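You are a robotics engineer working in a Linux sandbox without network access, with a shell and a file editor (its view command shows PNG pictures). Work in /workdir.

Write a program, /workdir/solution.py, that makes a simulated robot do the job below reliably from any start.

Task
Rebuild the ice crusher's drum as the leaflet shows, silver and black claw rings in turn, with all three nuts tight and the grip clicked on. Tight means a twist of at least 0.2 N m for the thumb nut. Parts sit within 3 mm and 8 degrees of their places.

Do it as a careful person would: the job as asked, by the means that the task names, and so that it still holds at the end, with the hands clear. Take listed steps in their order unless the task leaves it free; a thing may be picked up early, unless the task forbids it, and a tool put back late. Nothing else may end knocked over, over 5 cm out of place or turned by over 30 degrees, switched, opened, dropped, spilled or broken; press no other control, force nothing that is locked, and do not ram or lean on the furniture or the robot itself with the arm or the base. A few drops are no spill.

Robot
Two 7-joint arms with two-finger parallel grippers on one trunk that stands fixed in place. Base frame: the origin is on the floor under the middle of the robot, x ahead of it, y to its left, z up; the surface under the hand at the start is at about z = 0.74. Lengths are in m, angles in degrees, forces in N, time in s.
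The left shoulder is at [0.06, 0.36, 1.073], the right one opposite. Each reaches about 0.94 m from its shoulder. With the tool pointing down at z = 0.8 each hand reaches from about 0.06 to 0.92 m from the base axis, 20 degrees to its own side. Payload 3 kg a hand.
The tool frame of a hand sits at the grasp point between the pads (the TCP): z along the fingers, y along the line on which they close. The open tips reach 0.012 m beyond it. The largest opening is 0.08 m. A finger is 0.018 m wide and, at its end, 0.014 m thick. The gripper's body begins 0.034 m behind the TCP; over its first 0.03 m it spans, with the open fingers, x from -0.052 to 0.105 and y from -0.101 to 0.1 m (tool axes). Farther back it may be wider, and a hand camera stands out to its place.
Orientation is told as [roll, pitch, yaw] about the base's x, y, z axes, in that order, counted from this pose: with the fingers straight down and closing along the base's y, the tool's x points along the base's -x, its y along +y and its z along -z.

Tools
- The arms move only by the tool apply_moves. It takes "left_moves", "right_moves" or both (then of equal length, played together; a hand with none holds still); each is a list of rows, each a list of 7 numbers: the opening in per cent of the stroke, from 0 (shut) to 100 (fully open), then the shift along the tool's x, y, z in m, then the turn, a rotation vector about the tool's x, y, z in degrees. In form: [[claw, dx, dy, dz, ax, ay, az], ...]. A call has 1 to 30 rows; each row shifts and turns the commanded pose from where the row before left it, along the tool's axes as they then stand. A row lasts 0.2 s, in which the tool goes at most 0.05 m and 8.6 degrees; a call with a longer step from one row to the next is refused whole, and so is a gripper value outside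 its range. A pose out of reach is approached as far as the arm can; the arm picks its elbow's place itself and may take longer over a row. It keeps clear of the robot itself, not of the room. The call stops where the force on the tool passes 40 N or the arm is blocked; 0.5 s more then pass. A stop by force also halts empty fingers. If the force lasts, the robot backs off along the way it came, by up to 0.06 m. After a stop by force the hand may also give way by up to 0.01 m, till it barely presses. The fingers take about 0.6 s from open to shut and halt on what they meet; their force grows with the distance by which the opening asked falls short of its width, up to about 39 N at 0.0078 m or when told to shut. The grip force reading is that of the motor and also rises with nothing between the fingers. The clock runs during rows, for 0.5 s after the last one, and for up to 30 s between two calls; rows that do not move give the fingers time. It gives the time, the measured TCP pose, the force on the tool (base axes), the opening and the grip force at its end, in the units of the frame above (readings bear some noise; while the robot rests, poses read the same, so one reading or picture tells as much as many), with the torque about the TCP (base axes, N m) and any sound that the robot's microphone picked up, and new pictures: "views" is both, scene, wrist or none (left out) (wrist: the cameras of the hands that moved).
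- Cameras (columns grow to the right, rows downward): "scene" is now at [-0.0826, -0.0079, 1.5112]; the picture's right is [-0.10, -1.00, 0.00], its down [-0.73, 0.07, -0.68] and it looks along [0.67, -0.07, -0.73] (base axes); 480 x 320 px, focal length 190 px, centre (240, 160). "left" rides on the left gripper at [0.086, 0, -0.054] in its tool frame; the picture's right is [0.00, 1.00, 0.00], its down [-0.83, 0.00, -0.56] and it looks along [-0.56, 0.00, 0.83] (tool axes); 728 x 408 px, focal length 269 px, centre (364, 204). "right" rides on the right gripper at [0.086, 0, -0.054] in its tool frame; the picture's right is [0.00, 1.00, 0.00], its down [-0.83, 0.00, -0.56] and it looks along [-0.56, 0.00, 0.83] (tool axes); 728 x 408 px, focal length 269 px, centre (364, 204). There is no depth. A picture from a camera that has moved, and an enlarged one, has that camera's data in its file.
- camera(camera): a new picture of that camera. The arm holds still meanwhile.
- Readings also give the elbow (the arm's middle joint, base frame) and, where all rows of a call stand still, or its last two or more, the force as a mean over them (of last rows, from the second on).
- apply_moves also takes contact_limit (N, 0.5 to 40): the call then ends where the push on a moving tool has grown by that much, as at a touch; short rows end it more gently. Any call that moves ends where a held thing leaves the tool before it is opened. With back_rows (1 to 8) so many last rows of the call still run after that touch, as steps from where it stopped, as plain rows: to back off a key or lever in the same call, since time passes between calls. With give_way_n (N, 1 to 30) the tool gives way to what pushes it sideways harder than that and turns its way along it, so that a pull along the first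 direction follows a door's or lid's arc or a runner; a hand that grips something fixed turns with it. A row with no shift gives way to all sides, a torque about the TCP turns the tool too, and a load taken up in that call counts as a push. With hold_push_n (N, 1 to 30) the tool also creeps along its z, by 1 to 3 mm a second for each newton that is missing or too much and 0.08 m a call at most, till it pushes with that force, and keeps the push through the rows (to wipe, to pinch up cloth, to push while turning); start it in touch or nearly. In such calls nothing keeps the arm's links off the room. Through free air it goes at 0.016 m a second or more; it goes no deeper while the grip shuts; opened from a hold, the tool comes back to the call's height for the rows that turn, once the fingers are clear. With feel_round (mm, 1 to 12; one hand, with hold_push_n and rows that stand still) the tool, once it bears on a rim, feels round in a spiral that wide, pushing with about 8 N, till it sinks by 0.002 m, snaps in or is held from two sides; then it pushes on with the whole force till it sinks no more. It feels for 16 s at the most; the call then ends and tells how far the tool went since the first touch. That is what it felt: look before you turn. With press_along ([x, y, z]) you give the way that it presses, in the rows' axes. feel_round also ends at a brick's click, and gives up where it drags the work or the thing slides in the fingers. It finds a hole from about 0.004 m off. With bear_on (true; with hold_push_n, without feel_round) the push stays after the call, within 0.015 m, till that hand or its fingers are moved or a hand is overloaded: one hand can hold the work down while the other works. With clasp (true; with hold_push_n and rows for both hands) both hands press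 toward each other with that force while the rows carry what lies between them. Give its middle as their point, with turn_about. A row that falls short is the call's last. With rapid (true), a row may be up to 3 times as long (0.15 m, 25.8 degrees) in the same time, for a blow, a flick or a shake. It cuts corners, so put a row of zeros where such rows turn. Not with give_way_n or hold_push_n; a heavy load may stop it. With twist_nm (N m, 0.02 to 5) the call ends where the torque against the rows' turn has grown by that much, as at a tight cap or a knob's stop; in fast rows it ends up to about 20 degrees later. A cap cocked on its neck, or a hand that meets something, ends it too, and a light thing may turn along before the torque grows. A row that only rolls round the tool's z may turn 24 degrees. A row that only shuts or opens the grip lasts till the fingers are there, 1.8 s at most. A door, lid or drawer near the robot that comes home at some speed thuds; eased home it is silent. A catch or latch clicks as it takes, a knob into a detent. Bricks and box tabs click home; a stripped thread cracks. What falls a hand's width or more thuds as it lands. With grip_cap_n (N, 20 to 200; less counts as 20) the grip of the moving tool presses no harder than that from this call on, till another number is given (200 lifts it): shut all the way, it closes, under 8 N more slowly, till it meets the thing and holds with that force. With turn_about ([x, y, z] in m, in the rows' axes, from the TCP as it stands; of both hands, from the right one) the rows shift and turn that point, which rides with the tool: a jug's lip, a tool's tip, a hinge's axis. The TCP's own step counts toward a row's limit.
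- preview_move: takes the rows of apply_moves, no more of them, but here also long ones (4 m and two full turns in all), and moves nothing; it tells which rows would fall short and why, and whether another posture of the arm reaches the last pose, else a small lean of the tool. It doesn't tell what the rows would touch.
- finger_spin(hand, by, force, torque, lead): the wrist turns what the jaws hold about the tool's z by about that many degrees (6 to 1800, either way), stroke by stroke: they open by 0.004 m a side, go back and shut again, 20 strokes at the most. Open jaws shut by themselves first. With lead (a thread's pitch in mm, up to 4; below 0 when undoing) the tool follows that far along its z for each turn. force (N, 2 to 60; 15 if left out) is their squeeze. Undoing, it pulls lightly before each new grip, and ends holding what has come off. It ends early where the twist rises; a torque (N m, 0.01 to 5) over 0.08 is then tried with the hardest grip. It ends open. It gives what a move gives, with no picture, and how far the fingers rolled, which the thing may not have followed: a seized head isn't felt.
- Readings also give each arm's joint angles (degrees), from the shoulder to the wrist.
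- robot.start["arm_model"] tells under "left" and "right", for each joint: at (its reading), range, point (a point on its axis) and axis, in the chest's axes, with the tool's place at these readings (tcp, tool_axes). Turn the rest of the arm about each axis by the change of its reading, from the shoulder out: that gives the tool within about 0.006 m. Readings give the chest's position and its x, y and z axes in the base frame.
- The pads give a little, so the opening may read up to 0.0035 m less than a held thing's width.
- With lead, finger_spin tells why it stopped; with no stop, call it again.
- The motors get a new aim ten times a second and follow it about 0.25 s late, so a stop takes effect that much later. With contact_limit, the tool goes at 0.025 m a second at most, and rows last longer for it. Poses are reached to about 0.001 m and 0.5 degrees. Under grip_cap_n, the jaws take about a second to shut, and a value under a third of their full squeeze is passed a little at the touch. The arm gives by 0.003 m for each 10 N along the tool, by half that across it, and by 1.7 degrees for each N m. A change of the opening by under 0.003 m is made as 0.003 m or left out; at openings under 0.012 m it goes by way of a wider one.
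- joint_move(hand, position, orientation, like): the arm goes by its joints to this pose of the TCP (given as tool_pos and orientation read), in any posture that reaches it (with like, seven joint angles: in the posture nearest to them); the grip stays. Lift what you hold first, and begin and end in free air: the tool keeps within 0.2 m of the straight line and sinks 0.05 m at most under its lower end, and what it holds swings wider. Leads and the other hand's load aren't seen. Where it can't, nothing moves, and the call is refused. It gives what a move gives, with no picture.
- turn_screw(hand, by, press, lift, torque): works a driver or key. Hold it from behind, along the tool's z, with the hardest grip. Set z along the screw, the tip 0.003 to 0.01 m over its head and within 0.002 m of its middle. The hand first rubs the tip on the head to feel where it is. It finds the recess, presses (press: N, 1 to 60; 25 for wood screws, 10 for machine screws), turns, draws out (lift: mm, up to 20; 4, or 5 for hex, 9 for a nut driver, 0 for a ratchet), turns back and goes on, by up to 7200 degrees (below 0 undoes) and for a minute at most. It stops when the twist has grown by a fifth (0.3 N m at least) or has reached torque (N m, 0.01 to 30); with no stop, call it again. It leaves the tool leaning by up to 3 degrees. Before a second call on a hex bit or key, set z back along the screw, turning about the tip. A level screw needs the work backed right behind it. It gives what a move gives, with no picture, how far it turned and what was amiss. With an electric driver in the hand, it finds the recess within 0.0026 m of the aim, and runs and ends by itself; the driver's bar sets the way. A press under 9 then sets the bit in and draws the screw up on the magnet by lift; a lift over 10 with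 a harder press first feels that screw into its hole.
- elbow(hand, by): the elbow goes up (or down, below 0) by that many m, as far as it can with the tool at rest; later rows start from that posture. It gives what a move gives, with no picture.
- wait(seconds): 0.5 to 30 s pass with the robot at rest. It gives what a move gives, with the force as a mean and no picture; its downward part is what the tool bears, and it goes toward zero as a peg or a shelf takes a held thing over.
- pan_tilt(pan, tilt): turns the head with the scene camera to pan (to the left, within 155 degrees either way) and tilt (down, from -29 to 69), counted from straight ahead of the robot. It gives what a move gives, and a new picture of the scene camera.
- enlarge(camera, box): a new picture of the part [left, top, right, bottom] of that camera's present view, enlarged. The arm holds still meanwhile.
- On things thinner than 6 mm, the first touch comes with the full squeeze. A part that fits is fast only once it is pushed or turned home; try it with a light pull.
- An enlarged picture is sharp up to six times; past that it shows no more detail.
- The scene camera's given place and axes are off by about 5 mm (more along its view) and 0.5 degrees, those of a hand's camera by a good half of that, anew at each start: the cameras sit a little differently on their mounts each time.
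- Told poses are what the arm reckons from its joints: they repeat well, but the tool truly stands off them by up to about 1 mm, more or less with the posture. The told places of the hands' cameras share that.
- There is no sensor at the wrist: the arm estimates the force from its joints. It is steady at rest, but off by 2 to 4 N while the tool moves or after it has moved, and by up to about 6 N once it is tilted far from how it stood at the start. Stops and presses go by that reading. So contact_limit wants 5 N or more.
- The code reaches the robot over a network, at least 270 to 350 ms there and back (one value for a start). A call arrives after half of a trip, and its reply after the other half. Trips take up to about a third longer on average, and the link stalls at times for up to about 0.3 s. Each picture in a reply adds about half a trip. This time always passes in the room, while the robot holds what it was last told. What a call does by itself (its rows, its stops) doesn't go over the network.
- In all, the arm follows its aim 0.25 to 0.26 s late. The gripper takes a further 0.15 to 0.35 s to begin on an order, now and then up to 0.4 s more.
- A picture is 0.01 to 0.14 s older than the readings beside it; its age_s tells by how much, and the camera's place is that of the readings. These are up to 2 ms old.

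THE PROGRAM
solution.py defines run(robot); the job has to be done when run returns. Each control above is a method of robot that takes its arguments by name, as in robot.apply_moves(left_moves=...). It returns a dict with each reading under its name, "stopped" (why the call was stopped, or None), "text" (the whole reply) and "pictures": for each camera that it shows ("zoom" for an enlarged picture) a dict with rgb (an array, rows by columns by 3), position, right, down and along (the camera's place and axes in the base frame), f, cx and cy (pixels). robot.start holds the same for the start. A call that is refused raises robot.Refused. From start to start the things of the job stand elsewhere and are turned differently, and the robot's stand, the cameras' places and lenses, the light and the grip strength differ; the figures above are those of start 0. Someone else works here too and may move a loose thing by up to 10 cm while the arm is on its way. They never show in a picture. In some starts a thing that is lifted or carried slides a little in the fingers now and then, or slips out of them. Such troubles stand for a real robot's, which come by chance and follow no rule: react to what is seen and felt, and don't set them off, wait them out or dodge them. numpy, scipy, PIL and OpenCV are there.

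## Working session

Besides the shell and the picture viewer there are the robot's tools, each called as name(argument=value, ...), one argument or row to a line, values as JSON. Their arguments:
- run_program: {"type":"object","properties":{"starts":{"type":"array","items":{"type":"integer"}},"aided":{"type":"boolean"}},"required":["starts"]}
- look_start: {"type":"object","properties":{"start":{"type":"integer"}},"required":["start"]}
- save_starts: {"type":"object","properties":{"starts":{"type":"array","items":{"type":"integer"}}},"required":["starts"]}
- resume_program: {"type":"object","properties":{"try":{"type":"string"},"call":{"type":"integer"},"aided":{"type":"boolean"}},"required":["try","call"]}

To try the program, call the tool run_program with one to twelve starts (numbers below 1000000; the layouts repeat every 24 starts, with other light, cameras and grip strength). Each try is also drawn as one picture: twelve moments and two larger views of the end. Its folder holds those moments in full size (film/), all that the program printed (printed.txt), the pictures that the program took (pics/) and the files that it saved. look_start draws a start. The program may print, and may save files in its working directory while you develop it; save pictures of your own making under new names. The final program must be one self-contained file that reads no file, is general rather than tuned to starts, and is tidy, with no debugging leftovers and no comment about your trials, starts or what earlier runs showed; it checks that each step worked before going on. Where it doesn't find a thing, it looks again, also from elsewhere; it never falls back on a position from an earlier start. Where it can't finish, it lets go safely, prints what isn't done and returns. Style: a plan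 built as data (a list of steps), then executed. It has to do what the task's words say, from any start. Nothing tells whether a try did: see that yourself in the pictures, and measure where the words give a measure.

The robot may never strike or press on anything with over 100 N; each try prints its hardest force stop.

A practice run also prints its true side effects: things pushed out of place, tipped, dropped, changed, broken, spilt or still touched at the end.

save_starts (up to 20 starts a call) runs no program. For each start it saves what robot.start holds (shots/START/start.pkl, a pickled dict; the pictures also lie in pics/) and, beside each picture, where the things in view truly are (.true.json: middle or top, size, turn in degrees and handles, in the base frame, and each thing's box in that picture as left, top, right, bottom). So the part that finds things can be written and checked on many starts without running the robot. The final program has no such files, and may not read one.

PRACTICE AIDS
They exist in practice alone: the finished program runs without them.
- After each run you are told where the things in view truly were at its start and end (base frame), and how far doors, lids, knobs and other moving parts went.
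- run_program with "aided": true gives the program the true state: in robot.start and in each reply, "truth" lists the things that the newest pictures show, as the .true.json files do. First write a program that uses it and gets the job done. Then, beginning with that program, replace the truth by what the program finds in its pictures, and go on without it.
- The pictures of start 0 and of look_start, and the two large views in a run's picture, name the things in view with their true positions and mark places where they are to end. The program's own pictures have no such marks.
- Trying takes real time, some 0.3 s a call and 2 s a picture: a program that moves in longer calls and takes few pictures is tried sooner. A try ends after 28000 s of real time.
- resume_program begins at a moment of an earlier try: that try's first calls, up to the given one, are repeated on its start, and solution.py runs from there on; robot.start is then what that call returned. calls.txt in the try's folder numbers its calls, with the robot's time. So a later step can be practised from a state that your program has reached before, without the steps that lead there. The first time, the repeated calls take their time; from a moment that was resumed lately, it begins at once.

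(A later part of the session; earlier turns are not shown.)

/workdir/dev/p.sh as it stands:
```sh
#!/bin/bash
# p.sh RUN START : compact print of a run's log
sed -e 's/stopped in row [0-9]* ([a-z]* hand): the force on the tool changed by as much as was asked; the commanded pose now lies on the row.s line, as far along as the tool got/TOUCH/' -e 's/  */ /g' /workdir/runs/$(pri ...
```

```bash
cd /workdir; sed -n 460,900p src/g_job.py; cat src/h_run.py
```

```text
        choice.hand.move(choice.tool @ shift(z=-STAND_OFF), step=0.02)
        raise Trouble(f"the fingers did not get at the {choice.part.kind.name}")

    def grip(self, choice):
        """Bring the open fingers round a part and shut them."""
        part, hand, width = choice.part, choice.hand, choice.grasp.width
        if not (self.reach_in(choice) and width - 4.5 * MM < hand.jaws(0) < max(width, choice.opening - choice.play) + 4.5 * MM):
            self.back_out(choice)
        hand.load = Part(part.kind, inv(hand.pose) @ choice.tool @ inv(choice.grasp.tool), part.shape)

    def close_in(self, step, choice, ways):
        """Go to the chosen part and look at it from near by; returns the choice that suits what is seen there."""
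        part, hazards = choice.part, self.hazards(choice.part)[:3]
        for looks_left in (2, 1, 0):
            planned, cost = choice.tool, crowding(choice.tool, choice.opening, hazards)
            try:
                self.go(choice.hand, planned @ shift(z=-STAND_OFF), max(choice.opening, 0.045))
                self.inspect(choice.hand, part)
            except Trouble:
                self.misses.append(planned)
                raise
            as_planned = np.less(apart(choice.tool, planned), (0.008, 7)).all()
            if as_planned and crowding(choice.tool, choice.opening, hazards) < cost + 2 or not looks_left:
                return choice
            choice = self.choose(step, [part], ways)
            if choice is None:
                raise Trouble(f"there is no way to get at the {part.kind.name}")

    def take(self, choice):
        """Pick a part up, back along the hand's axis or, if it would catch so, straight up. One on its post is only gripped."""
        def snags(way):
            points = np.vstack([put(T @ inv(choice.tool), choice.part.points()) for T in hand.path(way, 0.005, 8)])
            return sum(shape.fills(put(inv(T), points)).sum() for shape, T in self.blocks())

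        hand, lifted = choice.hand, shift(z=0.008) @ choice.tool
        self.grip(choice)
        if choice.part in self.loose:
            self.loose.remove(choice.part)
            hand.move(*min([lifted, lifted @ shift(z=-STAND_OFF)], [shift(z=STAND_OFF) @ lifted], key=snags), step=0.02)
        hand.check_hold()

    def shove(self, choice):
        """Push a part out of its corner, and look where it has got to."""
        if not self.reach_in(choice):
            self.back_out(choice)
        hand = choice.hand
        hand.move(shift(*choice.push) @ choice.tool, contact_limit=12, step=0.005)
        hand.move(shift(*choice.push * -0.08) @ hand.aim)
        hand.move(hand.aim @ shift(z=-STAND_OFF), step=0.02)
        self.loose.remove(choice.part)
        self.misses = []
        self.survey()

    def hand_over(self, step, giver, homeward=True):
        """Pass the part to the other hand, which takes it the right way up. Returns that hand."""
        taker, load = self.other(giver), giver.load
        self.park(giver)
        self.in_hand(giver)
        load.pose = self.offered(step, load.pose)
        _, grasp = self.partner(step, taker, load.pose, giver.width, homeward)
        if grasp is None:
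            raise Trouble("the other hand cannot get at the part")
        across = Rotation.align_vectors([(0, giver.sign, 0)], [grasp.tool[:3, 2] - load.pose[2, :3]])[0].as_matrix()
        places = [shift(*MEETING_PLACE) @ turn("y", a) @ pose(across) @ shift(*-grasp.tool[:3, 3]) for a in range(0, 360, 20)]
        place = min(places, key=lambda T: giver.posture(T @ inv(load.pose))[0] + taker.posture(T @ grasp.tool)[0])
        offer, ready = place @ inv(load.pose), place @ grasp.tool @ shift(z=-STAND_OFF)
        for hand, goal in ((taker, ready), (giver, offer)):
            hand.offering = True
            self.swing(hand, goal)
        unhindered(giver.move(offer, settle=1))
        unhindered(taker.move(shift(y=0.08 * taker.sign) @ ready, opening=max(grasp.width + 0.010, 0.045)))
        self.in_hand(giver)
        told = giver.carried
        taker.move(told @ grasp.tool @ shift(z=-STAND_OFF), settle=1)
        taker.load = Part(load.kind, inv(taker.pose) @ told, load.shape)
        self.in_hand(taker, giver.fingers(), 0.5)
        if apart(taker.carried, told)[0] < 4 * MM:
            told = shift(*gap(taker.carried, told)[:3] / 2) @ told
        self.grip(Choice(Part(load.kind, told, load.shape), taker, grasp, 0, 0.010, "home"))
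        giver.jaws(giver.width + 0.008)
        giver.move(giver.aim @ shift(z=-0.08), step=0.02)
        taker.read(giver.reply)
        taker.check_hold()
        self.park(giver)
        return taker

    def free_spot(self, hand):
        """A place with room for the hand's load, well away from the nest: on the mat or, for the base, in front of it."""
        nest, ground, radius = self.nest_points(), self.mat, hand.load.shape.radius
        if hand.load.kind is STAND:
            ground, radius = ground[ground[:, 0] < ground[:, 0].min() + 0.2] - (0.2, 0, MAT), 0.08
        things = np.vstack([part.points()[::3] for part in self.loose] + [self.clutter, nest])
        spots, on_ground = ground[::7], cKDTree(ground[:, :2])
        off_edge = np.max([on_ground.query(spots[:, :2] + side)[0] for side in ngon(radius + 0.01, 8)], axis=0)
        room = np.minimum(cKDTree(things[:, :2]).query(spots[:, :2])[0], radius + 0.05)
        from_nest = np.minimum(np.linalg.norm(spots - nest.mean(0), axis=1), radius + 0.17)
        from_arm = np.linalg.norm(spots[:, :2] - (0.55, 0.1 * hand.sign), axis=1)
        return spots[(room + 0.3 * from_nest - 2 * off_edge - 0.1 * from_arm).argmax()]

    def set_down(self, hand):
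        """Put what the hand holds on a free place, as level as the hand allows. Returns that part."""
        kind, shape = hand.load.kind, hand.load.shape
        self.travel(hand, hand.rest if hand.offering else raised(hand.aim))
        with suppress(Trouble):
            self.in_hand(hand)
        spot, options = self.free_spot(hand), []
        for spin, lean in product(range(0, 360, 30), range(-45, 46, 15)):
            part = Part(kind, upright(spot, spin) @ turn("y", lean) @ hand.load.pose, shape)
            part.pose = shift(*spot - (*part.middle[:2], part.foot[2])) @ part.pose
            tilt, tool = apart(levelled(part.pose, spot, kind is GRIP), part.pose)[1], part.pose @ inv(hand.load.pose)
            swing = abs(hand.unwound(tool) - hand.unwound(hand.aim))
            options.append((tilt / 12 + abs(lean) / 45 + swing / 300 + hand.effort(tool), tool))
        hazards = self.hazards(part)
        tools = cheapest(options, lambda tool: crowding(tool, hand.width + 0.012, hazards[kind is STAND:3] + hazards[4:]))
        tool = next((T for _, T in tools if hand.reaches(raised(T), T)), None)
        if tool is None:
            raise Trouble(f"there is no place for the {kind.name}")
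        self.go(hand, shift(z=0.04) @ tool)
        for _ in range(2):
            if hand.holding and hand.pose[2, 3] > tool[2, 3] + 3 * MM:
                hand.move(shift(z=-3 * MM) @ tool, contact_limit=7, step=0.004, settle=1)
        part.pose = hand.carried
        part.pose = levelled(part.pose, part.foot, kind is GRIP)
        part.settle()
        if kind is STAND:
            self.base = part.pose
        else:
            self.loose.append(part)
        self.release(hand)
        return part

    @staticmethod
    def release(hand):
        hand.jaws(hand.width + 0.012)
        hand.move(hand.aim @ shift(z=-STAND_OFF), step=0.02)

    def hold_base(self):
        """Take the bare base by the square of its shaft, and measure that hold. Returns the hand."""
        base, hand = Part(STAND, self.base), self.hands[int(self.nest_points()[:, 1].mean() < 0)]
        choices = [Choice(base, hand, Grasp(upright((0, 0, 0.12), a), 8.3 * MM, 0, 0, ()), 0, 0.016, "aside") for a in ALONG_X]
        choice = min(choices, key=lambda choice: hand.effort(choice.tool))
        self.go(hand, choice.tool @ shift(z=-STAND_OFF), 0.045)
        self.inspect(hand, base)
        self.grip(choice)
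        self.in_hand(hand)
        if self.nest is None:
            self.nest = levelled(hand.carried, hand.carried[:3, 3])
        hand.move(shift(z=0.02) @ hand.aim, step=0.005)
        return hand

    def nestle(self, hover):
        """Put the base back into its nest. One corner dips in first and is drawn against the two cleats beside it."""
        hand, dipped = self.hold_base(), about((BASE.high[0], *BASE.low[1:]), turn("x", 4) @ turn("y", 2.5))
        self.go(hand, shift(z=0.012) @ self.nest @ inv(hand.load.pose))
        self.in_hand(hand)
        way = [((-2, 4, 9), dipped), ((-2, 4, hover), dipped), ((-2, -3, hover), dipped), ((1, -3, hover), dipped),
               ((1, -3, hover), LEVEL_POSE), ((0.5, -1, -1), LEVEL_POSE)]
        hand.move(*(self.nest @ shift(*np.array(at) * MM) @ tilt @ inv(hand.load.pose) for at, tilt in way),
                  step=0.002, contact_limit=20, settle=1)
        self.in_hand(hand)
        if not np.less(apart(hand.carried, self.nest), (2.2 * MM, 1.5)).all():
            raise Trouble("the base has not gone back into its nest")
        self.base, self.nest = self.nest, None
        self.release(hand)

    def make_room(self):
        """While the posts are bare, bring out the parts that the drum would hem in, if need be with the base set aside."""
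        self.survey()
        for step, part in self.hemmed_in():
            choice = self.choose(step, [part], ASIDE)
            if choice is None and self.nest is None:
                self.set_down(self.hold_base())
                choice = self.choose(step, [part], ASIDE)
            if choice and self.tries < TRIES / 2:
                choice = self.close_in(step, choice, ASIDE)
                self.take(choice)
                self.set_down(choice.hand)
        if self.nest is not None:
            self.nestle(1 + (self.tries + 1) % 3)

    def approach(self, step, parts, ways):
        """Bring a hand to the best of these loose parts; returns that choice. If none can be taken, one is shoved instead."""
        choice = self.choose(step, parts, ways)
        shove = self.choose(step, parts, None) if choice is None or len(self.misses) >= 2 else None
        if shove:
            return self.shove(self.close_in(step, shove, None))
        if choice is None:
            raise Trouble(f"there is no way to take the {step.kind.name}")
        return self.close_in(step, choice, ways)

    def clear_base(self, keep=None):
        """Set aside what lies on the base, down to a part of the shape to keep."""
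        for _ in range(4):
            stray = next(iter(self.strays()), None)
            if stray is None or stray.shape is keep:
                return
            choice = self.approach(next(step for step in PLAN if step.shape is stray.shape), [stray], ASIDE)
            if choice:
                self.take(choice)
                self.set_down(choice.hand)

    def pick(self, step):
        """Get a loose part into a hold that is fit to bring it home, one on or by the base first. Returns the hand."""
        part = None
        for asides in range(6):
            self.clear_base(step.shape)
            parts = [loose for loose in self.loose if loose.shape is step.shape]
            if not parts:
                raise Trouble(f"no {step.kind.name} for it is to be seen")
            close = [loose for loose in parts if np.linalg.norm((loose.middle - self.base[:3, 3])[:2]) < 0.11]
            first = [stray for stray in self.strays() if stray in parts] or [part] * (part in parts) or close * (self.tries < TRIES / 2)
            choice = self.approach(step, first or parts, {**WAYS, "aside": WAYS["aside"] + max(0, asides - 1)})
            if choice:
                self.take(choice)
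                if choice.onward != "aside":
                    return choice.hand if choice.onward == "home" else self.hand_over(step, choice.hand)
                part = self.set_down(choice.hand)
        raise Trouble(f"the {step.kind.name} does not come into a fit hold")

    def pick_caught(self, step, part):
        """Take hold again of a part that has caught on its post. Returns the hand."""
        self.clear_base()
        choice = self.choose(step, [part], HOME)
        if choice is None:
            raise Trouble(f"there is no way to take the {step.kind.name}")
        choice = self.close_in(step, choice, HOME)
        self.take(choice)
        return choice.hand

    def let_go(self):
        """Get both hands empty and out of the way."""
        for hand in sorted(self.hands, key=lambda h: h.holding):
            if not hand.holding and not hand.parked:
                hand.move(hand.aim @ shift(z=-0.05), step=0.02)
            for _ in range(3):
                try:
                    if hand.holding:
                        self.set_down(hand)
                    self.park(hand)
                    break
                except Trouble:
                    hand.move(raised(hand.aim))
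                    hand.lift_elbow()


# ---------------------------------------------------------------- putting in place

def spins_true(nut):
    """Whether a nut, given in the tool's frame, sits well enough on the tool's axis to be spun about it."""
    return np.linalg.norm(nut.middle[:2]) < 3 * MM and nut.middle[2] < 13 * MM and angle(nut.pose[:3, 2], -UP) < 9


class Job(Handler):
    """Carries out the steps of the plan."""

    def lower(self, hand, lowest, slack):
        """Lower the hand to this pose, coaxing its load where it catches; tells whether it got there within the slack."""
        def wiggle():
            hand.push(8, *(about(hand.carried[:3, 3], turn("z", a)) @ hand.aim for a in (4, -4, 0)), twist_nm=0.4)

        for coax in (None, lambda: hand.push(10), wiggle, lambda: hand.push(10, feel_round=2)):
            if coax:
                coax()
                lowest = shift(z=min(0.0, lowest[2, 3] - hand.pose[2, 3])) @ hand.pose
            hand.move(lowest, step=0.005, contact_limit=8, settle=1)
            hand.check_hold()
            if hand.pose[2, 3] < lowest[2, 3] + slack:
                return True
        return False

    def put_on(self, step, hand):
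        """Thread the held part on its post and lower it as far as the hand can go. Returns its seat.

        What goes on both rods is canted, so that the hole next to the fingers enters first and draws the other into line.
        """
        height, bottom, both_rods = step.seat[2, 3], step.seat[2, 3] + step.shape.low[2], step.kind in (COMB, PLATE)
        for _ in range(4):
            tool = self.seated(step, hand, hand.load.pose, hand.pose)
            self.go(hand, shift(z=HOVER - bottom) @ tool)
            self.in_hand(hand, self.blocks())
            if step.kind is NUT and not spins_true(hand.load):
                raise Trouble("the nut has slid off the middle of the fingers")
            seat = self.find_seat(step, hand, [(step.shape, hand.carried)])
            spin = heading((inv(seat) @ tool @ hand.load.pose)[:3, 0])
            tool = seat @ turn("z", spin - wrap(spin, step.kind.period)) @ inv(hand.load.pose)
            rise = self.release_height(tool, hand.width + 0.006) + 0.5 * MM
            base, entry = seat @ inv(step.seat), shift(z=step.tip - bottom) @ tool
            side = np.sign(put(inv(base), tool[:3, 3])[1]) * both_rods
            entry = base @ about((0.047, 0.03 * side, RODS), turn("x", -2.7 * side)) @ inv(base) @ entry
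            hand.move(shift(z=0.005) @ entry, step=0.02, contact_limit=12, settle=1)
            if both_rods:
                if not self.lower(hand, shift(z=-0.007) @ entry, 3 * MM):
                    continue
                tool = shift(*gap(hand.aim, entry)[:2]) @ tool
                hand.move(shift(z=hand.aim[2, 3] - tool[2, 3] - 1 * MM) @ tool, contact_limit=12)
            if self.lower(hand, shift(z=rise) @ tool, max(1 * MM, step.threaded + 1 * MM - height - rise)):
                if both_rods:
                    self.in_hand(hand, self.blocks())
                if not both_rods or angle(hand.carried[:3, 2], UP) < 5 and hand.carried[2, 3] < base[2, 3] + RODS - 0.006:
                    return seat
        raise Trouble("it does not go on its post")

    def withdraw(self, step, hand):
        """Let go of the part on its post and lift the hand clear."""
        if hand.holding:
            hand.jaws(hand.width + 0.006)
        clear = self.base[2, 3] + max(HOVER, step.seat[2, 3] + 0.07) + 0.02
        hand.move(shift(z=max(0.0, clear - hand.aim[2, 3])) @ hand.aim, settle=1)

    def slide(self, step, hand, seat, part):
        """The part slides home by itself."""
        self.withdraw(step, hand)

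    def press(self, step, hand, seat, part):
        """Push the part home with the finger ends, harder each time. The grip has to click; the bush makes no sound."""
        self.withdraw(step, hand)
        top = put(seat, step.shape.high * UP) + 0.012 * UP
        tool = upright(top, spin_and_lean(hand.aim)[0])
        self.travel(hand, shift(z=max(0.06, hand.aim[2, 3] - top[2])) @ tool,
                    0.016 if step.tip > step.seat[2, 3] + step.shape.high[2] else 0.0)
        hand.move(shift(z=part[2, 3] - seat[2, 3] + 0.004) @ tool, step=0.02, contact_limit=10, settle=1)
        clicked = lambda: step.kind is GRIP and any(either.clicked for either in self.hands)
        for newtons, speed in PUSHES:
            hand.move(shift(z=-0.035) @ tool, step=speed, contact_limit=newtons)
            if clicked() or step.kind is BUSH and newtons == 40 and hand.pose[2, 3] < top[2] + 3 * MM:
                break
        self.withdraw(step, hand)
        if step.kind is GRIP and not clicked():
            raise Trouble("it has not clicked")

    def grip_nut(self, hand, nut):
        """Take hold of a nut that sits on its post in this pose."""
        tool = hand.eased(upright(nut[:3, 3] + NUT_HOLD * UP, spin_and_lean(hand.aim)[0]))
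        choice = Choice(Part(NUT, nut), hand, Grasp(inv(nut) @ tool, 26.7 * MM, 0, 0, ()), 0, 0.012, "home")
        self.go(hand, tool @ shift(z=-STAND_OFF), choice.opening)
        self.grip(choice)

    def tighten(self, step, hand, seat):
        """Run the nut in the fingers down till the twist rises, and tighten it."""
        def spin(degrees, torque):
            sunk = seat[2, 3] + NUT_HOLD - hand.pose[2, 3]
            if sunk > 1 * MM and not hand.holding:
                hand.move(shift(z=sunk) @ hand.pose)
            return hand.spin(degrees, PITCH, torque)

        tight = False
        for _ in range(3):
            if tight or not any(spin(1800, SNUG) for _ in range(4)):
                break
            tight = spin(200, TIGHT) or spin(90, SNUG)
        self.withdraw(step, hand)
        if not tight:
            raise Trouble("it has not come tight")

    def screw(self, step, hand, seat, part):
        """Screw the nut on. One left from an earlier try is undone first; if it lifts off its seat, it took no thread that way up."""
        if not hand.holding:
            self.grip_nut(hand, part)
            hand.spin(-720, PITCH, TIGHT)
            if hand.holding and part[2, 3] < seat[2, 3] + step.slack:
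                hand.move(shift(z=0.03) @ hand.aim, step=0.01)
                self.set_down(self.hand_over(step, hand, homeward=False))
                raise Trouble("it took no thread and has been turned over")
            hand.jaws(0)
            hand.push(8)
        self.tighten(step, hand, seat)

    def straighten(self):
        """Pinch the crank's pin where it belongs, which brings the crank into line with the base."""
        pinch = Grasp(upright((-0.080, 0, 0.0245)), 8 * MM, 0, 0, ())
        tool = self.base @ CRANK_SEAT @ pinch.tool
        hand = min(self.hands, key=lambda hand: hand.effort(tool))
        self.go(hand, shift(z=STAND_OFF) @ tool, 0.055)
        self.grip(Choice(Part(CRANK, self.find_base(hand) @ CRANK_SEAT), hand, pinch, 0, 0.047, "home"))
        hand.jaws(0.04)
        hand.move(raised(hand.aim))

    def clamp(self, step, hand, seat, part):
        """Screw the nut down on the crank. That drags the crank round by the play of its square, the second time far less."""
        self.screw(step, hand, seat, part)
        above = hand.aim
        self.straighten()
        self.grip_nut(hand, seat)
        self.tighten(step, hand, seat)
        self.straighten()
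        self.go(hand, above)

    def sight(self, step):
        """Look for the step's part on its post, from several sides. Returns a hand above it, the seat and the part's pose."""
        place = put(self.base @ step.seat, (0, 0, 0))
        hand = self.hands[int(place[1] < 0)]
        for spin in (0, 60, -60):
            self.go(hand, hand.eased(upright((*place[:2], self.base[2, 3] + 0.2), spin)), 0.05)
            seat = self.find_seat(step, hand)
            part = self.on_post(step, hand, seat, 0.5)
            if part is not None:
                break
        return hand, seat, part

    def attempt(self, step):
        """One try at a step. A later try first looks at the post, if the part got so far, and else at the whole table."""
        hand, seat, part = self.sight(step) if self.at_post else (None, None, None)
        above = part is not None and step.finish == "slide" and part[2, 3] > seat[2, 3] + step.slack
        caught = Part(step.kind, part, step.shape) if above else None
        if self.tries > bool(caught) and (part is None or caught):
            self.survey(caught)
        if part is None or caught:
            self.at_post = bool(caught)
            hand = self.pick_caught(step, caught) if caught else self.pick(step)
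            self.at_post = True
            seat, part = self.put_on(step, hand), hand.carried
            if step.finish == "press" and hand.stretch(upright(seat[:3, 3] + 0.11 * UP)) > 0.9:
                self.withdraw(step, hand)
                hand, seat, part = self.sight(step)
            if part is None:
                raise Trouble("it is not on its post")
        getattr(self, step.finish)(step, hand, seat, part)
        felt_home = step.kind is NUT
        part = self.on_post(step, hand, seat, 0.5 if felt_home else 0.38)
        if not felt_home if part is None else part[2, 3] > seat[2, 3] + step.slack:
            raise Trouble("it is not on its seat")

    def persist(self, name, work):
        """Do a piece of work, in several tries if need be."""
        self.misses, self.at_post = [], False
        for hand in self.hands:
            hand.clicked = False
        for self.tries in range(TRIES):
            try:
                return work()
            except (Trouble, ValueError, IndexError, cv2.error) as trouble:
                print(f"{name}: {trouble}")
                self.lost += [hand.pose[:3, 3] for hand in self.hands if not hand.parked]
                self.let_go()
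        raise Trouble(f"{name} failed {TRIES} times")

    def do(self, step):
        self.persist(step.name, lambda: self.attempt(step))
        self.done.append(step)


def run(robot):
    job = Job(robot)
    try:
        job.calibrate()
        job.persist("making room", job.make_room)
        for step in PLAN:
            job.do(step)
        print("The drum is rebuilt.")
    except Trouble as trouble:
        print(f"Stopped: {trouble}. Not done: {', '.join(step.name for step in PLAN[len(job.done):])}.")
    job.let_go()
```

```bash
cd /workdir; cat src/f_grasp.py src/c_parts.py; cat dev/fresh.py dev/x4.py; cat dev/mk.sh
```

```text
# ---------------------------------------------------------------- grasps

class Grasp(NamedTuple):
    tool: np.ndarray    # in the part's frame
    width: float
    lean: float         # between the tool's axis and the part's
    cost: float
    skews: tuple        # by how much the hand may come in turned; the part swings into line as the fingers shut


def pinches(centre, width, spins, cost=0.0, backs=(3, 5, 7, 8, 9.5), skews=(), frame=LEVEL_POSE, leans=range(-165, 181, 15)):
    """Grasps on two opposite faces: spun about the frame's axis, leaned about the closing line, and drawn back (mm)."""
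    tools = [(shift(*np.array(centre) * MM) @ frame @ upright((0, 0, 0), spin) @ turn("y", lean) @ shift(z=-back * MM), back)
             for spin in spins for lean in leans for back in backs]
    return [Grasp(tool, width * MM, round(angle(tool[:3, 2], -UP)), cost + 0.03 * back, (0, *skews)) for tool, back in tools]


def by_faces(centres, thickness):
    """Grasps on top and bottom, for a flat part that stands on its edge."""
    return [grasp for centre in centres for grasp in pinches(centre, thickness, ALONG_Y, 1.5, (3, 7, 10), SLIGHT, ON_SIDE)]


def ring_grasps(phase):
    """By the hub's flats or corners, or across the tips of two claws."""
    return (pinches((0, 0, 11.5), 26, range(30, 360, 60), 0, (7, 8)) + pinches((0, 0, 11.5), 26, range(0, 360, 60), 0.6, (7, 8))
            + pinches((0, 0, 2.5), 68, range(phase + 14, phase + 374, 60), 3.0, (6, 10)))


ALL_ROUND, ALONG_X, ALONG_Y = range(0, 360, 15), (90, 270), (0, 180)
SLIGHT, WIDE = (-15, 15), (-15, 15, -30, 30, -42, 42)
GRASPS = {
    SILVER: ring_grasps(30),
    BLACK: ring_grasps(0),
    COMB.shape: [grasp for x, y, width, spins, cost, skews in (
        (0, -22, 16, ALONG_X, 0.0, SLIGHT), (0, 27, 16, ALONG_X, 0.3, SLIGHT), (0, -30, 16, ALONG_X, 0.5, WIDE[:4]),
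        (0, 33, 16, ALONG_X, 1.5, WIDE[:4]), (0, -34, 16, ALONG_X, 1.5, WIDE[:4]),
        (0, 0, 76, ALONG_Y, 2.0, ()), (-5, 0, 76, ALONG_Y, 2.5, ()), (5, 0, 76, ALONG_Y, 2.5, ()))
        for grasp in pinches((x, y, 7), width, spins, cost, (3, 5, 7, 8, 9.5, 12), skews)]
    + by_faces([(0, y, 7) for y in (-34, -26, 26, 34)], 14),
    PLATE.shape: (pinches((22, 0, 5), 40, ALONG_Y, skews=SLIGHT) + pinches((0, 0, 5), 40, ALONG_Y, 0.5, skews=SLIGHT)
                  + pinches((47, 33, 5), 18, ALONG_X, 1.0, skews=SLIGHT) + pinches((47, -33, 5), 18, ALONG_X, 1.0, skews=SLIGHT)
                  + by_faces([(-14, -14, 5), (-14, 14, 5), (50, 0, 5), (47, -33, 5), (47, 33, 5)], 10)),
    BUSH.shape: pinches((0, 0, 6.5), 28, ALL_ROUND, backs=(5, 7.5, 9.5)),
    NUT.shape: (pinches((0, 0, 6), 26.7, ALL_ROUND, backs=(5, 8, 9.5))
                + pinches((0, 0, 6), 26.7, ALL_ROUND, 0.8, (8, 9.5), leans=(-3, 3))
                + pinches((0, 0, 6), 26.7, ALL_ROUND, 1.8, (8, 9.5), leans=(-5, 5))
                + pinches((0, 0, 6), 12, ALONG_Y, 1.0, (5, 9.5), SLIGHT, ON_SIDE)),
    CRANK.shape: (pinches((0, 0, 9), 24, ALONG_Y, 0, (5, 8)) + pinches((0, 0, 9), 24, (30, 150, 210, 330), 0.5, (5, 8))
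                  + pinches((0, 0, 9), 24, (45, 135, 225, 315), 1.0, (5, 8, 12))
                  + pinches((-24, 0, 4.5), 15.3, ALONG_Y, 2.0, skews=WIDE[:4])
                  + pinches((-50, 0, 4.5), 16.2, ALONG_Y, 3.0, skews=WIDE[:4])
                  + by_faces([(x, 0, 4.5) for x in (-30, -45, -60)], 9)),
    GRIP.shape: (pinches((0, 0, 12), 22, ALL_ROUND, 0.0, (3.3, 5)) + pinches((0, 0, 29), 22, ALL_ROUND, 0.1, (3.3, 5, 7.5))
                 + pinches((0, 0, 20), 22, ALL_ROUND, 0.3, (3.3, 7.5), WIDE)
                 + pinches((0, 0, 6), 22, ALL_ROUND, 1.0, (3.3, 7.5), WIDE) + pinches((0, 0, 33), 22, ALL_ROUND, 1.0, (7.5,), WIDE)
                 + pinches((0, 0, 20), 40, ALONG_Y, 1.0, (3.3, 7.5, 11), WIDE[:4], ON_SIDE)),
}


class Choice(NamedTuple):
    """A way to take a part, and where it goes from there: home, over to the other hand, or aside. Or a way to push it."""
    part: Part
    hand: Hand
    grasp: Grasp
    skew: float
    play: float
    onward: str
    push: np.ndarray = None

    @property
    def tool(self):
        tool = self.part.pose @ self.grasp.tool
        return about(put(tool, (0, 0, 6 * MM)), turn("z", self.skew)) @ tool if self.skew else tool

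    @property
    def opening(self):
        skew = np.radians(abs(self.skew))
        return min(STROKE, (self.grasp.width + 0.018 * np.sin(skew)) / np.cos(skew) + self.play)


def crowding(tool, opening, hazards, most=np.inf):
    """The cost of bringing the open hand to this pose. A hazard is points, and for margins (mm) the cost per mm inside."""
    cost = 0.0
    for points, margins in hazards:
        room = clearance(tool, opening, points, 0.06) / MM if cost < most else np.inf
        cost += sum(weight * max(0.0, margin - room) for margin, weight in margins.items())
    return cost


def cheapest(options, *surcharges, most=1000.0):
    """Options (cost, thing) in the order of their cost plus surcharges, which are worked out only where needed."""
    heap = [(cost, number, 0) for number, (cost, _) in enumerate(options)]
    heapq.heapify(heap)
    while heap and heap[0][0] < most:
        cost, number, paid = heapq.heappop(heap)
        if paid == len(surcharges):
            yield cost, options[number][1]
        else:
            heapq.heappush(heap, (cost + surcharges[paid](options[number][1]), number, paid + 1))


# ---------------------------------------------------------------- the parts

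def ring_shape(phase):
    claw = np.array([(6.25, 11.45), (7.95, 19.6), (3.1, 29.0), (-8.25, 33.2), (-5.2, 24.6), (-5.85, 10.8)])
    star = np.vstack([claw @ turn("z", phase + a)[:2, :2].T for a in range(0, 360, 60)])
    return Shape([prism(star, 0, 5), lathe([(5, 13.05), (13.4, 13.05), (14, 12.45)])],
                 [lathe([(0, 9.4), (0.8, 8.5), (14, 8.5)], 6, 30)])


def rod_holes(x, top):
    return [lathe([(0, 5.4), (0.8, 4.6), (top, 4.6)], at=(x, y)) for y in (-30, 30)]


def comb_shape():
    tooth = rounded([(-8, 15.8, 0), (-30.7, 4, 1), (-30.7, -3.9, 1), (-8, -9.7, 0)])
    return Shape([prism(box(-8, 8, -38, 38, 6.1), 0, 14), prism(tooth, 6.9, 11.6)], rod_holes(0, 14))


def plate_shape():
    half = [(56, 39, 6.2), (38, 39, 4.2), (38, 20, 4.2), (-20, 20, 10)]
    outline = rounded(half + [(x, -y, r) for x, y, r in half[::-1]])
    return Shape([prism(outline, 0, 10)], rod_holes(47, 10) + [lathe([(0, 10.3), (10, 10.3)])])


def bush_shape():
    return Shape([lathe([(-9, 9), (-8, 10), (0, 10)]), lathe([(0, 14), (13, 14)])],
                 [lathe([(-9, 7.3), (-8.1, 6.4), (13, 6.4)])])


def nut_shape():
    return Shape([lathe([(0, 12.6), (1.1, 13.7), (10.9, 13.7), (12, 12.6)])], [lathe([(0, 4.35), (12, 4.35)])])


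def crank_shape():
    arm = rounded([(-9, 7.2, 0), (-89.6, 8.9, 8.1), (-89.6, -8.9, 8.1), (-9, -7.2, 0)])
    return Shape([prism(arm, 0, 9), lathe([(0, 12), (18, 12)]), lathe([(9, 4), (27.3, 4), (29.7, 2.5)], at=(-80, 0))],
                 [lathe([(0, 6.37), (18, 6.37)], 4, 45)])


def grip_shape():
    return Shape([lathe([(0, 9), (3.6, 10.8), (4.8, 11), (33, 11), (34.6, 10.7), (40, 8)])], [lathe([(0, 5.3), (1, 4.3), (22, 4.3)])])


def base_shape():
    rods = [lathe([(0, 4), (103.8, 4), (105.5, 3)], at=(47, y)) for y in (-30, 30)]
    shaft = [lathe([(0, 8.1), (82, 8.1), (84, 6.65)], 6, 30), lathe([(84, 6), (106.8, 6), (107.8, 5)]),
             lathe([(107.8, 5.87), (125.4, 5.87)], 4, 45), lathe([(125.4, 4), (135.8, 4), (137.5, 3)])]
    return Shape([prism(box(-54.8, 69.7, -49.6, 49.6, 1.5), -14, 0), *rods, *shaft], cell=0.6)


def pads_shape(opening):
    """Both finger ends, drawn with z along the closing line."""
    side = rounded([(8.8, -12, 4.6), (8.8, 5.45, 0), (-8.8, 5.45, 0), (-8.8, -12, 4.6)])
    slab = lambda outline, a, b: [prism(outline, *np.sort(sign * (opening / MM / 2 + np.array([a, b])))) for sign in (1, -1)]
    return Shape(slab(side, 0, 9.5) + slab(side, 9.5, 14.3), blank=slab(box(-10, 10, 5.2, 8), 8.5, 16))


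def finger_shape(pad):
    """The finger on the tool's +y side, from its pad's face; with pad False, only what lies behind the pad."""
    stem = [(-36, box(-11, 11, 14, 26.5)), (-21, box(-11, 11, 14, 26.5)), (-5, box(-9.5, 9.5, 7.5, 15))]
    end = [(-6, box(-9.4, 9.4, -0.5, 15)), (9, box(-9.4, 9.4, -0.5, 15)), (12.6, box(-7, 7, -0.5, 15))]
    return Shape([stem, end] if pad else [stem], cell=0.5, spacing=50)


FINGER, FINGER_STEM = finger_shape(True), finger_shape(False)
PADS_IN_TOOL = pose([[1, 0, 0], [0, 0, 1], [0, -1, 0]])
BASE = base_shape()
CLEATS = Shape([prism(box(*sides), -14, -8) for sides in (
    (-40, 55, 51, 57), (-40, 55, -57, -51), (-62, -56, -40, 40), (71.5, 77.5, -40, 40))], cell=1.0)
def fresh(robot,done,at):
    class R:
        def __getattr__(s,n): return getattr(robot,n)
    r=R(); r.start={**robot.wait(seconds=0.5),**STATE}
    job=Job(r); job.base=shift(at[0],at[1],0.7655)@turn('z',at[2]); job.done=PLAN[:done]
    for h in job.hands:
        h.opening=min(h.width,STROKE); h.move(raised(h.aim))
    job.calibrate(); return job
def truth(robot,*names):
    return [(x['name'],x['centre'],x['yaw']) for x in robot.camera(camera='scene').get('truth',[]) if any(n in x['name'] for n in names)]
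def run(robot):
    job=fresh(robot,14,(0.758,0.064,-90))
    job.survey()
    step=PLAN[14]
    flat=[p for p in job.loose if p.kind is NUT and p.pose[2,2]>0.9]
    nut=min(flat,key=lambda p:p.middle[1])
    choice=job.approach(step,[nut],ASIDE); job.take(choice)
    nut=job.set_down(job.hand_over(step,choice.hand,False)); print('FLIPPED a good nut',show(nut.pose))
    job.loose=[p for p in job.loose if p.kind is not NUT or p is nut]
    try:
        for step in PLAN[14:]:
            job.do(step); print(step.name,'DONE',truth(robot,'crank'))
            if step is PLAN[14]: job.survey()
    except Trouble as t: print('TROUBLE',t)
    job.let_go()
#!/bin/bash
# dev build: sources + tracing + experiment; optional 2nd arg = state pickle to embed as STATE
cd /workdir; cat src/a_geom.py src/b_vision.py src/c_parts.py src/d_hand.py src/e_find.py src/f_grasp.py src/g_job.py dev/dbg.py dev/trace.py > solution.py
if [ -n "$2" ]; then python3 -c "
import base64,zlib,sys
print('import base64,zlib\nSTATE=pickle.loads(zlib.decompress(base64.b64decode(%r)))'%base64.b64encode(zlib.compress(open('$2','rb').read())))" >> solution.py; fi
cat dev/$1 >> solution.py; python3 -c "import solution"
```

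```bash
cd /workdir; cat dev/trace.py; cat dev/dbg.py; dev/p.sh 038 23 220 | tail -40; ls tries 2>/dev/null | tail; ls
```

```text
# ---- tracing (dev only)
_log=[]; _Fit=Fit; _fits=[]
class Fit(_Fit):
    def __init__(s,*a,**k):
        super().__init__(*a,**k); _fits.append(s); del _fits[:-120]
def _now(job): return max(h.reply['time_s'] for h in job.hands)
def _wrap(cls,name,after):
    f=getattr(cls,name)
    def g(self,*a,**k):
        del _fits[:]
        try: r=f(self,*a,**k)
        except Trouble as t:
            if name in ('inspect','in_hand'): after(self,None,*a,**k)
            raise
        after(self,r,*a,**k); return r
    setattr(cls,name,g)
def _best(T=None):
    c=[f for f in _fits if T is not None and np.allclose(f.pose,T)]
    return c[-1] if c else max(_fits,key=lambda f:f.score)
def _snapfit(n,f): snap(n,f.views[0],[(f.shape,f.pose)])
def _ins(j,r,hand,part,*a):
    f=_best(part.pose); _snapfit('inspect',f); print('  inspect %.2f'%f.score,show(f.pose),'shade %.2f'%part.shade(f.views[0]) if part.kind is RING else '')
_held=[None]
def _inh(j,r,hand,*a,**k):
    f=_best(); _snapfit('inhand',f); print('  inhand %.2f'%f.score,show(inv(f.views[0].tool)@f.pose@inv(_held[0])),'w %.1f'%(hand.width*1000))
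_ih=Bench.in_hand
def _ih2(j,hand,*a): _held[0]=hand.load.pose; return _ih(j,hand,*a)
Bench.in_hand=_ih2
def _fb(j,r,step,hand,*a):
    for sh in (BASE,CRANK.shape):
        c=[f for f in _fits if f.shape is sh]
        if c: f=max(c,key=lambda f:f.score); _snapfit('base',f); print('  base %.2f'%f.score,show(f.pose))
def _ck(j,r,step,hand,seat,*a):
    f=_best(r); _snapfit('check',f); print('  check %.2f'%f.score,show(inv(seat)@f.pose))
def _po(j,r,step,hand,*a): print('  on post at %.1f'%((step.seat[2,3]+(inv(r)@hand.carried)[2,3])*1000))
def _sd(j,r,hand): print('%.0fs set down'%_now(j),r.kind.name,show(r.pose),'tool',show(hand.pose@DOWN))
def _hb(j,r): print('%.0fs holds base'%_now(j),show(r.carried),r.force)
def _rn(j,r,*a): print('%.0fs renested'%_now(j),show(j.base))
def _pa(j,r,step,*a):
    pass
def tell(j,c):
    part,hand,g=c[:3]; T=c.tool; sp,ln=spin_and_lean(T)
    return ' '.join(map(str,(hand.side,c.onward,'at',np.round(T[:3,3]*1000),'spin %.0f'%sp,np.round(ln[:2]),'in part',np.round(g.tool[:3,3]*1000),'lean',g.lean,'skew',c.skew,'w %.0f open %.0f'%(g.width*1000,c.opening*1000),'crowd %.1f'%crowding(T,c.opening,j.hazards(part)),'' if c.push is None else np.round(c.push*1000))))
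def _ch(j,r,step,*a,**k): print('%.0fs %s:'%(_now(j),step.name),tell(j,r) if r else 'NO CHOICE')
def _sv(j,r,*a,**k):
    print('survey %.0fs'%_now(j),show(j.base),len(j.loose),'of',len(PLAN)-len(j.done),'dark',np.round(sorted(p.darkest for p in j.loose if p.kind is RING),1),*['\n    NEW %s%s %s tilt %.0f m%.2f%s'%(p.kind.name,'S' if p.shape is SILVER else '',np.round(put(inv(j.base),p.middle)*1000),angle(p.pose[:3,2],UP),p.merit,' STRAY' if p in j.strays() else '') for p in j.loose if _before and not any(q.shape is p.shape and np.linalg.norm(q.middle-p.middle)<0.005 for q in _before)])
    im=np.full((640,1200,3),255,np.uint8); px=lambda p:(int((0.6-p[1])*1000),int((1.0-p[0])*1000))
    for p in j.mat: cv2.circle(im,px(p),1,(255,230,210),-1)
    for p in j.clutter[np.argsort(j.clutter[:,2])]: cv2.circle(im,px(p),3,cv2.applyColorMap(np.uint8([[min(255,(p[2]-0.74)*1500)]]),cv2.COLORMAP_TURBO)[0,0].tolist(),-1)
    for q in j.loose+j.built():
        for p in q.points(): cv2.circle(im,px(p),1,(150,150,150) if q.shape is SILVER else (0,0,0),-1)
    _n[0]+=1; cv2.imwrite('d%03d_map.jpg'%_n[0],im)
def _cal(h,r): f=_best(); _snapfit('pads',f); print('mount',h.side,show(h.mount),'%.2f'%f.score)
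for n,a in (('inspect',_ins),('in_hand',_inh),('find_seat',_fb),('on_post',_ck),('put_on',_po),('set_down',_sd),('hold_base',_hb),('nestle',_rn),('choose',_ch),('survey',_sv)): _wrap(next(c for c in Job.__mro__ if n in vars(c)),n,a)
_wrap(Hand,'calibrate',_cal)
_calls=[0]; _read=Hand.read
def _rd(h,reply):
    _read(h,reply)
    if reply.get('stopped') and 'fingers rolled' not in reply['text'] or 'thud' in reply['text'] or 'heard' in reply['text'] or 'crack' in reply['text']:
        print('   !',h.side[0],'%.0fs'%reply['time_s'],h.pose[:3,3]*1000,'F',h.force,'w %.1f'%(h.width*1000),re.sub(r'stopped in row.*changed by as much.*got','TOUCH',' '.join(extra(reply)))[:260])
    ey=h.sign*reply[h.side+'_elbow'][1]
    if ey>0.47 or 'leant' in reply['text']: print('   ! elbow',h.side[0],'%.0fs'%reply['time_s'],'%.3f'%ey,h.joints,'leant' in reply['text'])
    return reply
Hand.read=_rd
_fp=find_parts
def find_parts(views,*a,**k):
    _n[0]+=1; pickle.dump([(v.rgb,v.camera,v.told,v.f,v.centre) for v in views],open('d%03d_views.pkl'%_n[0],'wb')); return _fp(views,*a,**k)
_ARM={'left':(np.array([0,0,1.073]),dict(at=[5.48,-8.67,4.8,125.17,0.8,63.47,9.85],range=[[-164,164],[-99,99],[-164,164],[6,174],[-164,164],[-33,179],[-209,119]],point=[[0.06,0.36,0.0],[0.06,0.36,0.0],[0.0126,0.3646,0.3124],[0.0928,0.3499,0.3248],[0.4674,0.2836,0.2271],[0.4674,0.2836,0.2271],[0.5541,0.2685,0.1201]],axis=[[0,0,-1.0],[0.0955,0.9954,0],[0.1501,-0.0144,-0.9886],[0.1775,0.984,0.0126],[-0.8815,0.1533,0.4466],[0.1714,0.9852,0.0001],[-0.0001,-0.0001,1.0]],tcp=[0.5541,0.2685,0.0201],tool_axes=[[-1.0,0.0004,-0.0001],[0.0004,1.0,0.0001],[0.0001,0.0001,-1.0]])),
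'right':(np.array([0,0,1.073]),dict(at=[13.58,3.97,5.02,115.19,-0.39,60.83,18.78],range=[[-164,164],[-99,99],[-164,164],[6,174],[-164,164],[-33,179],[-209,119]],point=[[0.06,-0.36,0.0],[0.06,-0.36,0.0],[0.0813,-0.3549,0.3152],[0.1593,-0.3286,0.3096],[0.515,-0.2082,0.1946],[0.515,-0.2082,0.1946],[0.5984,-0.1799,0.0876]],axis=[[0,0,1.0],[-0.2348,0.972,0],[0.0673,0.0163,0.9976],[-0.3187,0.9478,0.0061],[0.8269,0.2812,-0.487],[-0.3219,0.9468,0.0001],[0.0003,0.0002,-1.0]],tcp=[0.5984,-0.1799,-0.0124],tool_axes=[[-1.0,0.0001,-0.0003],[0.0001,1.0,0.0002],[0.0003,0.0002,-1.0]]))}
def save_state(j,tag): pickle.dump(_state(j),open('state_%s.pkl'%tag,'wb'))
def _state(j):
    return dict(at_post=j.at_post,tries=j.tries,lost=getattr(j,'lost',[]),nest=j.nest,base=j.base,done=len(j.done),mat=j.mat.astype(np.float32),clutter=j.clutter.astype(np.float32),loose=[(p.kind.name,p.pose,p.shape is SILVER) for p in j.loose],
      hands=[{k:v for k,v in vars(h).items() if k not in('robot','reply','load')} for h in j.hands],t=_now(j))
def load_state(robot,S):
    j=Job.__new__(Job); j.hands=[]; j.tries=0; j.misses=[]; j.lost=S.get('lost',[]); j.at_post=False; j.nest=S.get("nest"); KN={s.kind.name:s.kind for s in PLAN}
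    for d in S['hands']:
        h=Hand.__new__(Hand); h.clicked=False; h.load=None; h.offering=False; h.heights=[]; vars(h).update(d); h.robot=robot; h.chest,h.model=_ARM[h.side] if 'model' not in d else (h.chest,h.model); h.rest=upright((0.40, 0.42 * h.sign, 1.03)); h.reply={'time_s':S['t'],h.side+'_elbow':[0,0.36*h.sign,1.4]}; j.hands.append(h)
    j.base,j.done,j.mat,j.clutter,j.loose=S['base'],PLAN[:S['done']],S['mat'].astype(float),S['clutter'].astype(float),[]
    for n,T,sv in S['loose']:
        p=Part(KN[n],T); p.shape=SILVER if sv else p.shape; p.settle(); j.loose.append(p)
    return j
_mv=Hand.move
def _move(h,*goals,**k):
    r=_mv(h,*goals,**k)
    if r=='it fell short': print('   ! short',h.side[0],'%.0fs'%h.reply['time_s'],show(h.pose@DOWN),'goal',show(goals[-1]@DOWN),h.joints,' '.join(extra(h.reply))[:400])
    return r
Hand.move=_move
_push=Hand.push
def _pu(h,n,*a,**k):
    z=h.pose[:3,3]*1000; _push(h,n,*a,**k); print('   push',n,k,z,'->',h.pose[:3,3]*1000,h.force,' '.join(extra(h.reply))[:200])
Hand.push=_pu
_spin=Hand.spin
def _sp(h,*a):
    r=_spin(h,*a); print('   spin %.0fs'%h.reply['time_s'],h.pose[:3,3]*1000,h.reply[h.side+'_torque'],' '.join(extra(h.reply))[:200]); return r
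Hand.spin=_sp
_do=Job.do
def _d(j,step): _do(j,step); save_state(j,'%02d'%len(j.done))
Job.do=_d
_att=Job.attempt
def _a(j,*a,**k):
    if j.tries: save_state(j,'%02d_t%d'%(len(j.done),j.tries))
    try: _att(j,*a,**k)
    except Trouble: raise
    except Exception:
        import traceback; print(traceback.format_exc(limit=-4)); raise
Job.attempt=_a
import warnings; warnings.simplefilter('ignore')
_truth=[]; _call=Hand.call
def _cl(h,control,**a):
    r=_call(h,control,**a)
    if control=='camera' and r.get('truth'): _truth.append(r['truth'])
    return r
Hand.call=_cl
_fp2=_fp
def find_parts(views,wanted,*a):
    _n[0]+=1
    pickle.dump(dict(views=[(cv2.imencode('.png',v.rgb)[1],v.camera,v.told,v.f,v.centre) for v in views],truth=_truth[-len(views):],wanted={k.name:n for k,n in wanted.items()},
        state=_state(_job[0])),open('d%03d_views.pkl'%_n[0],'wb'))
    return _fp2(views,wanted,*a)
_job=[None]; _srv=Bench.survey
_before=[]
def _srv2(j,*a,**k): _job[0]=j; _before[:]=j.loose; return _srv(j,*a,**k)
Bench.survey=_srv2

_scr=scrutinised
def scrutinised(part,views,others):
    _n[0]+=1
    pickle.dump(dict(views=[(cv2.imencode('.png',v.rgb)[1],v.camera,v.told,v.f,v.centre) for v in views],kind=part.kind.name,pose=part.pose,truth=_truth[-1:]),open('d%03d_close.pkl'%_n[0],'wb'))
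    r=_scr(part,views,others); f=_fits[-1]; _snapfit('scrut',f)
    print('  scrutiny',part.kind.name,np.round(part.middle*1000),'tilt %.0f merit %.2f ->'%(angle(part.pose[:3,2],UP),part.merit),np.round(put(f.pose,part.shape.middle)*1000),'tilt %.0f score %.2f'%(angle(f.pose[:3,2],UP),np.mean([x.score for x in _fits[-len(views):]])),'ok' if r else 'NO')
    return r

import pickle, time
np.set_printoptions(precision=2, suppress=True, linewidth=170)
def show(T): return np.r_[T[:3,3]*1000, Rotation.from_matrix(T[:3,:3]).as_euler('xyz',degrees=True)]
def overlay(view, items, up=1, blocks=()):
    im=cv2.resize(view.rgb[:,:,::-1],None,fx=up,fy=up,interpolation=cv2.INTER_CUBIC)
    for shape,T in items:
        e=Edges(shape,T,view,0.0004,blocks,most=600); m=e.misses(T)[0]
        for p,k in zip(e.pixels,m):
            cv2.circle(im,tuple(np.round(((p+0.5)*up-0.5)*16).astype(int)),12,(0,255,0) if abs(k)<max(1,0.00022*e.scale) else (0,0,255),-1,cv2.LINE_AA,4)
    return im
_n=[0]
def snap(name, view, items=(), blocks=()):
    _n[0]+=1; cv2.imwrite('d%03d_%s.jpg'%(_n[0],name), overlay(view, items, 1, blocks))
def extra(r):
    return [l for l in r['text'].split('\n') if not l.startswith(('stops so far','left_','right_','chest','head','time_s','left joints','right joints'))]
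def state(h, tag=''):
    print(tag, h.reply['time_s'], show(h.pose@DOWN), 'F', h.force, 'T', h.reply[h.side+'_torque'], 'w %.1f'%(h.width*1000), h.reply[h.side+'_finger_force'], extra(h.reply))
def corners(shape,T,pad=0.004):
    lo,hi=shape.low-pad,shape.high+pad
    return put(T,[[x,y,z] for x in (lo[0],hi[0]) for y in (lo[1],hi[1]) for z in (lo[2],hi[2])])
def calib_pads(h):
    h.jaws(0.048); P=pads_shape(h.width); v=h.look(put(h.pose,[[0,-.045,0.02],[0,.045,-0.015]])); v.blocks=h.fingers(FINGER_STEM,v.tool)
    T=v.tool@PADS_IN_TOOL; best=None
    for d in [(0,0,0)]+[(x,y,z) for x in(-3,3) for y in(-3,3) for z in(-3,3)]:
        f=Fit(P,nudged(T,np.r_[np.array(d)*MM,0,0,0]),[v],spread(4,0.3),prior=T,most=200)
        if best is None or f.score>best.score: best=f
    h.mount=inv(v.told)@T@inv(best.pose)@v.told
    print('mount',h.side,show(h.mount),best.score); snap('pads',v,[(P,best.pose)])
dev
pics
runs
shots
solution.py
src
src_bak_020
src_bak_026
src_bak_027
src_bak_028
src_bak_029
src_bak_030
src_bak_031
src_bak_038
start0dev/p.sh: line 3: printf: 038: invalid octal number
sed: can't read /workdir/runs/003_start23/printed.txt: No such file or directory
```

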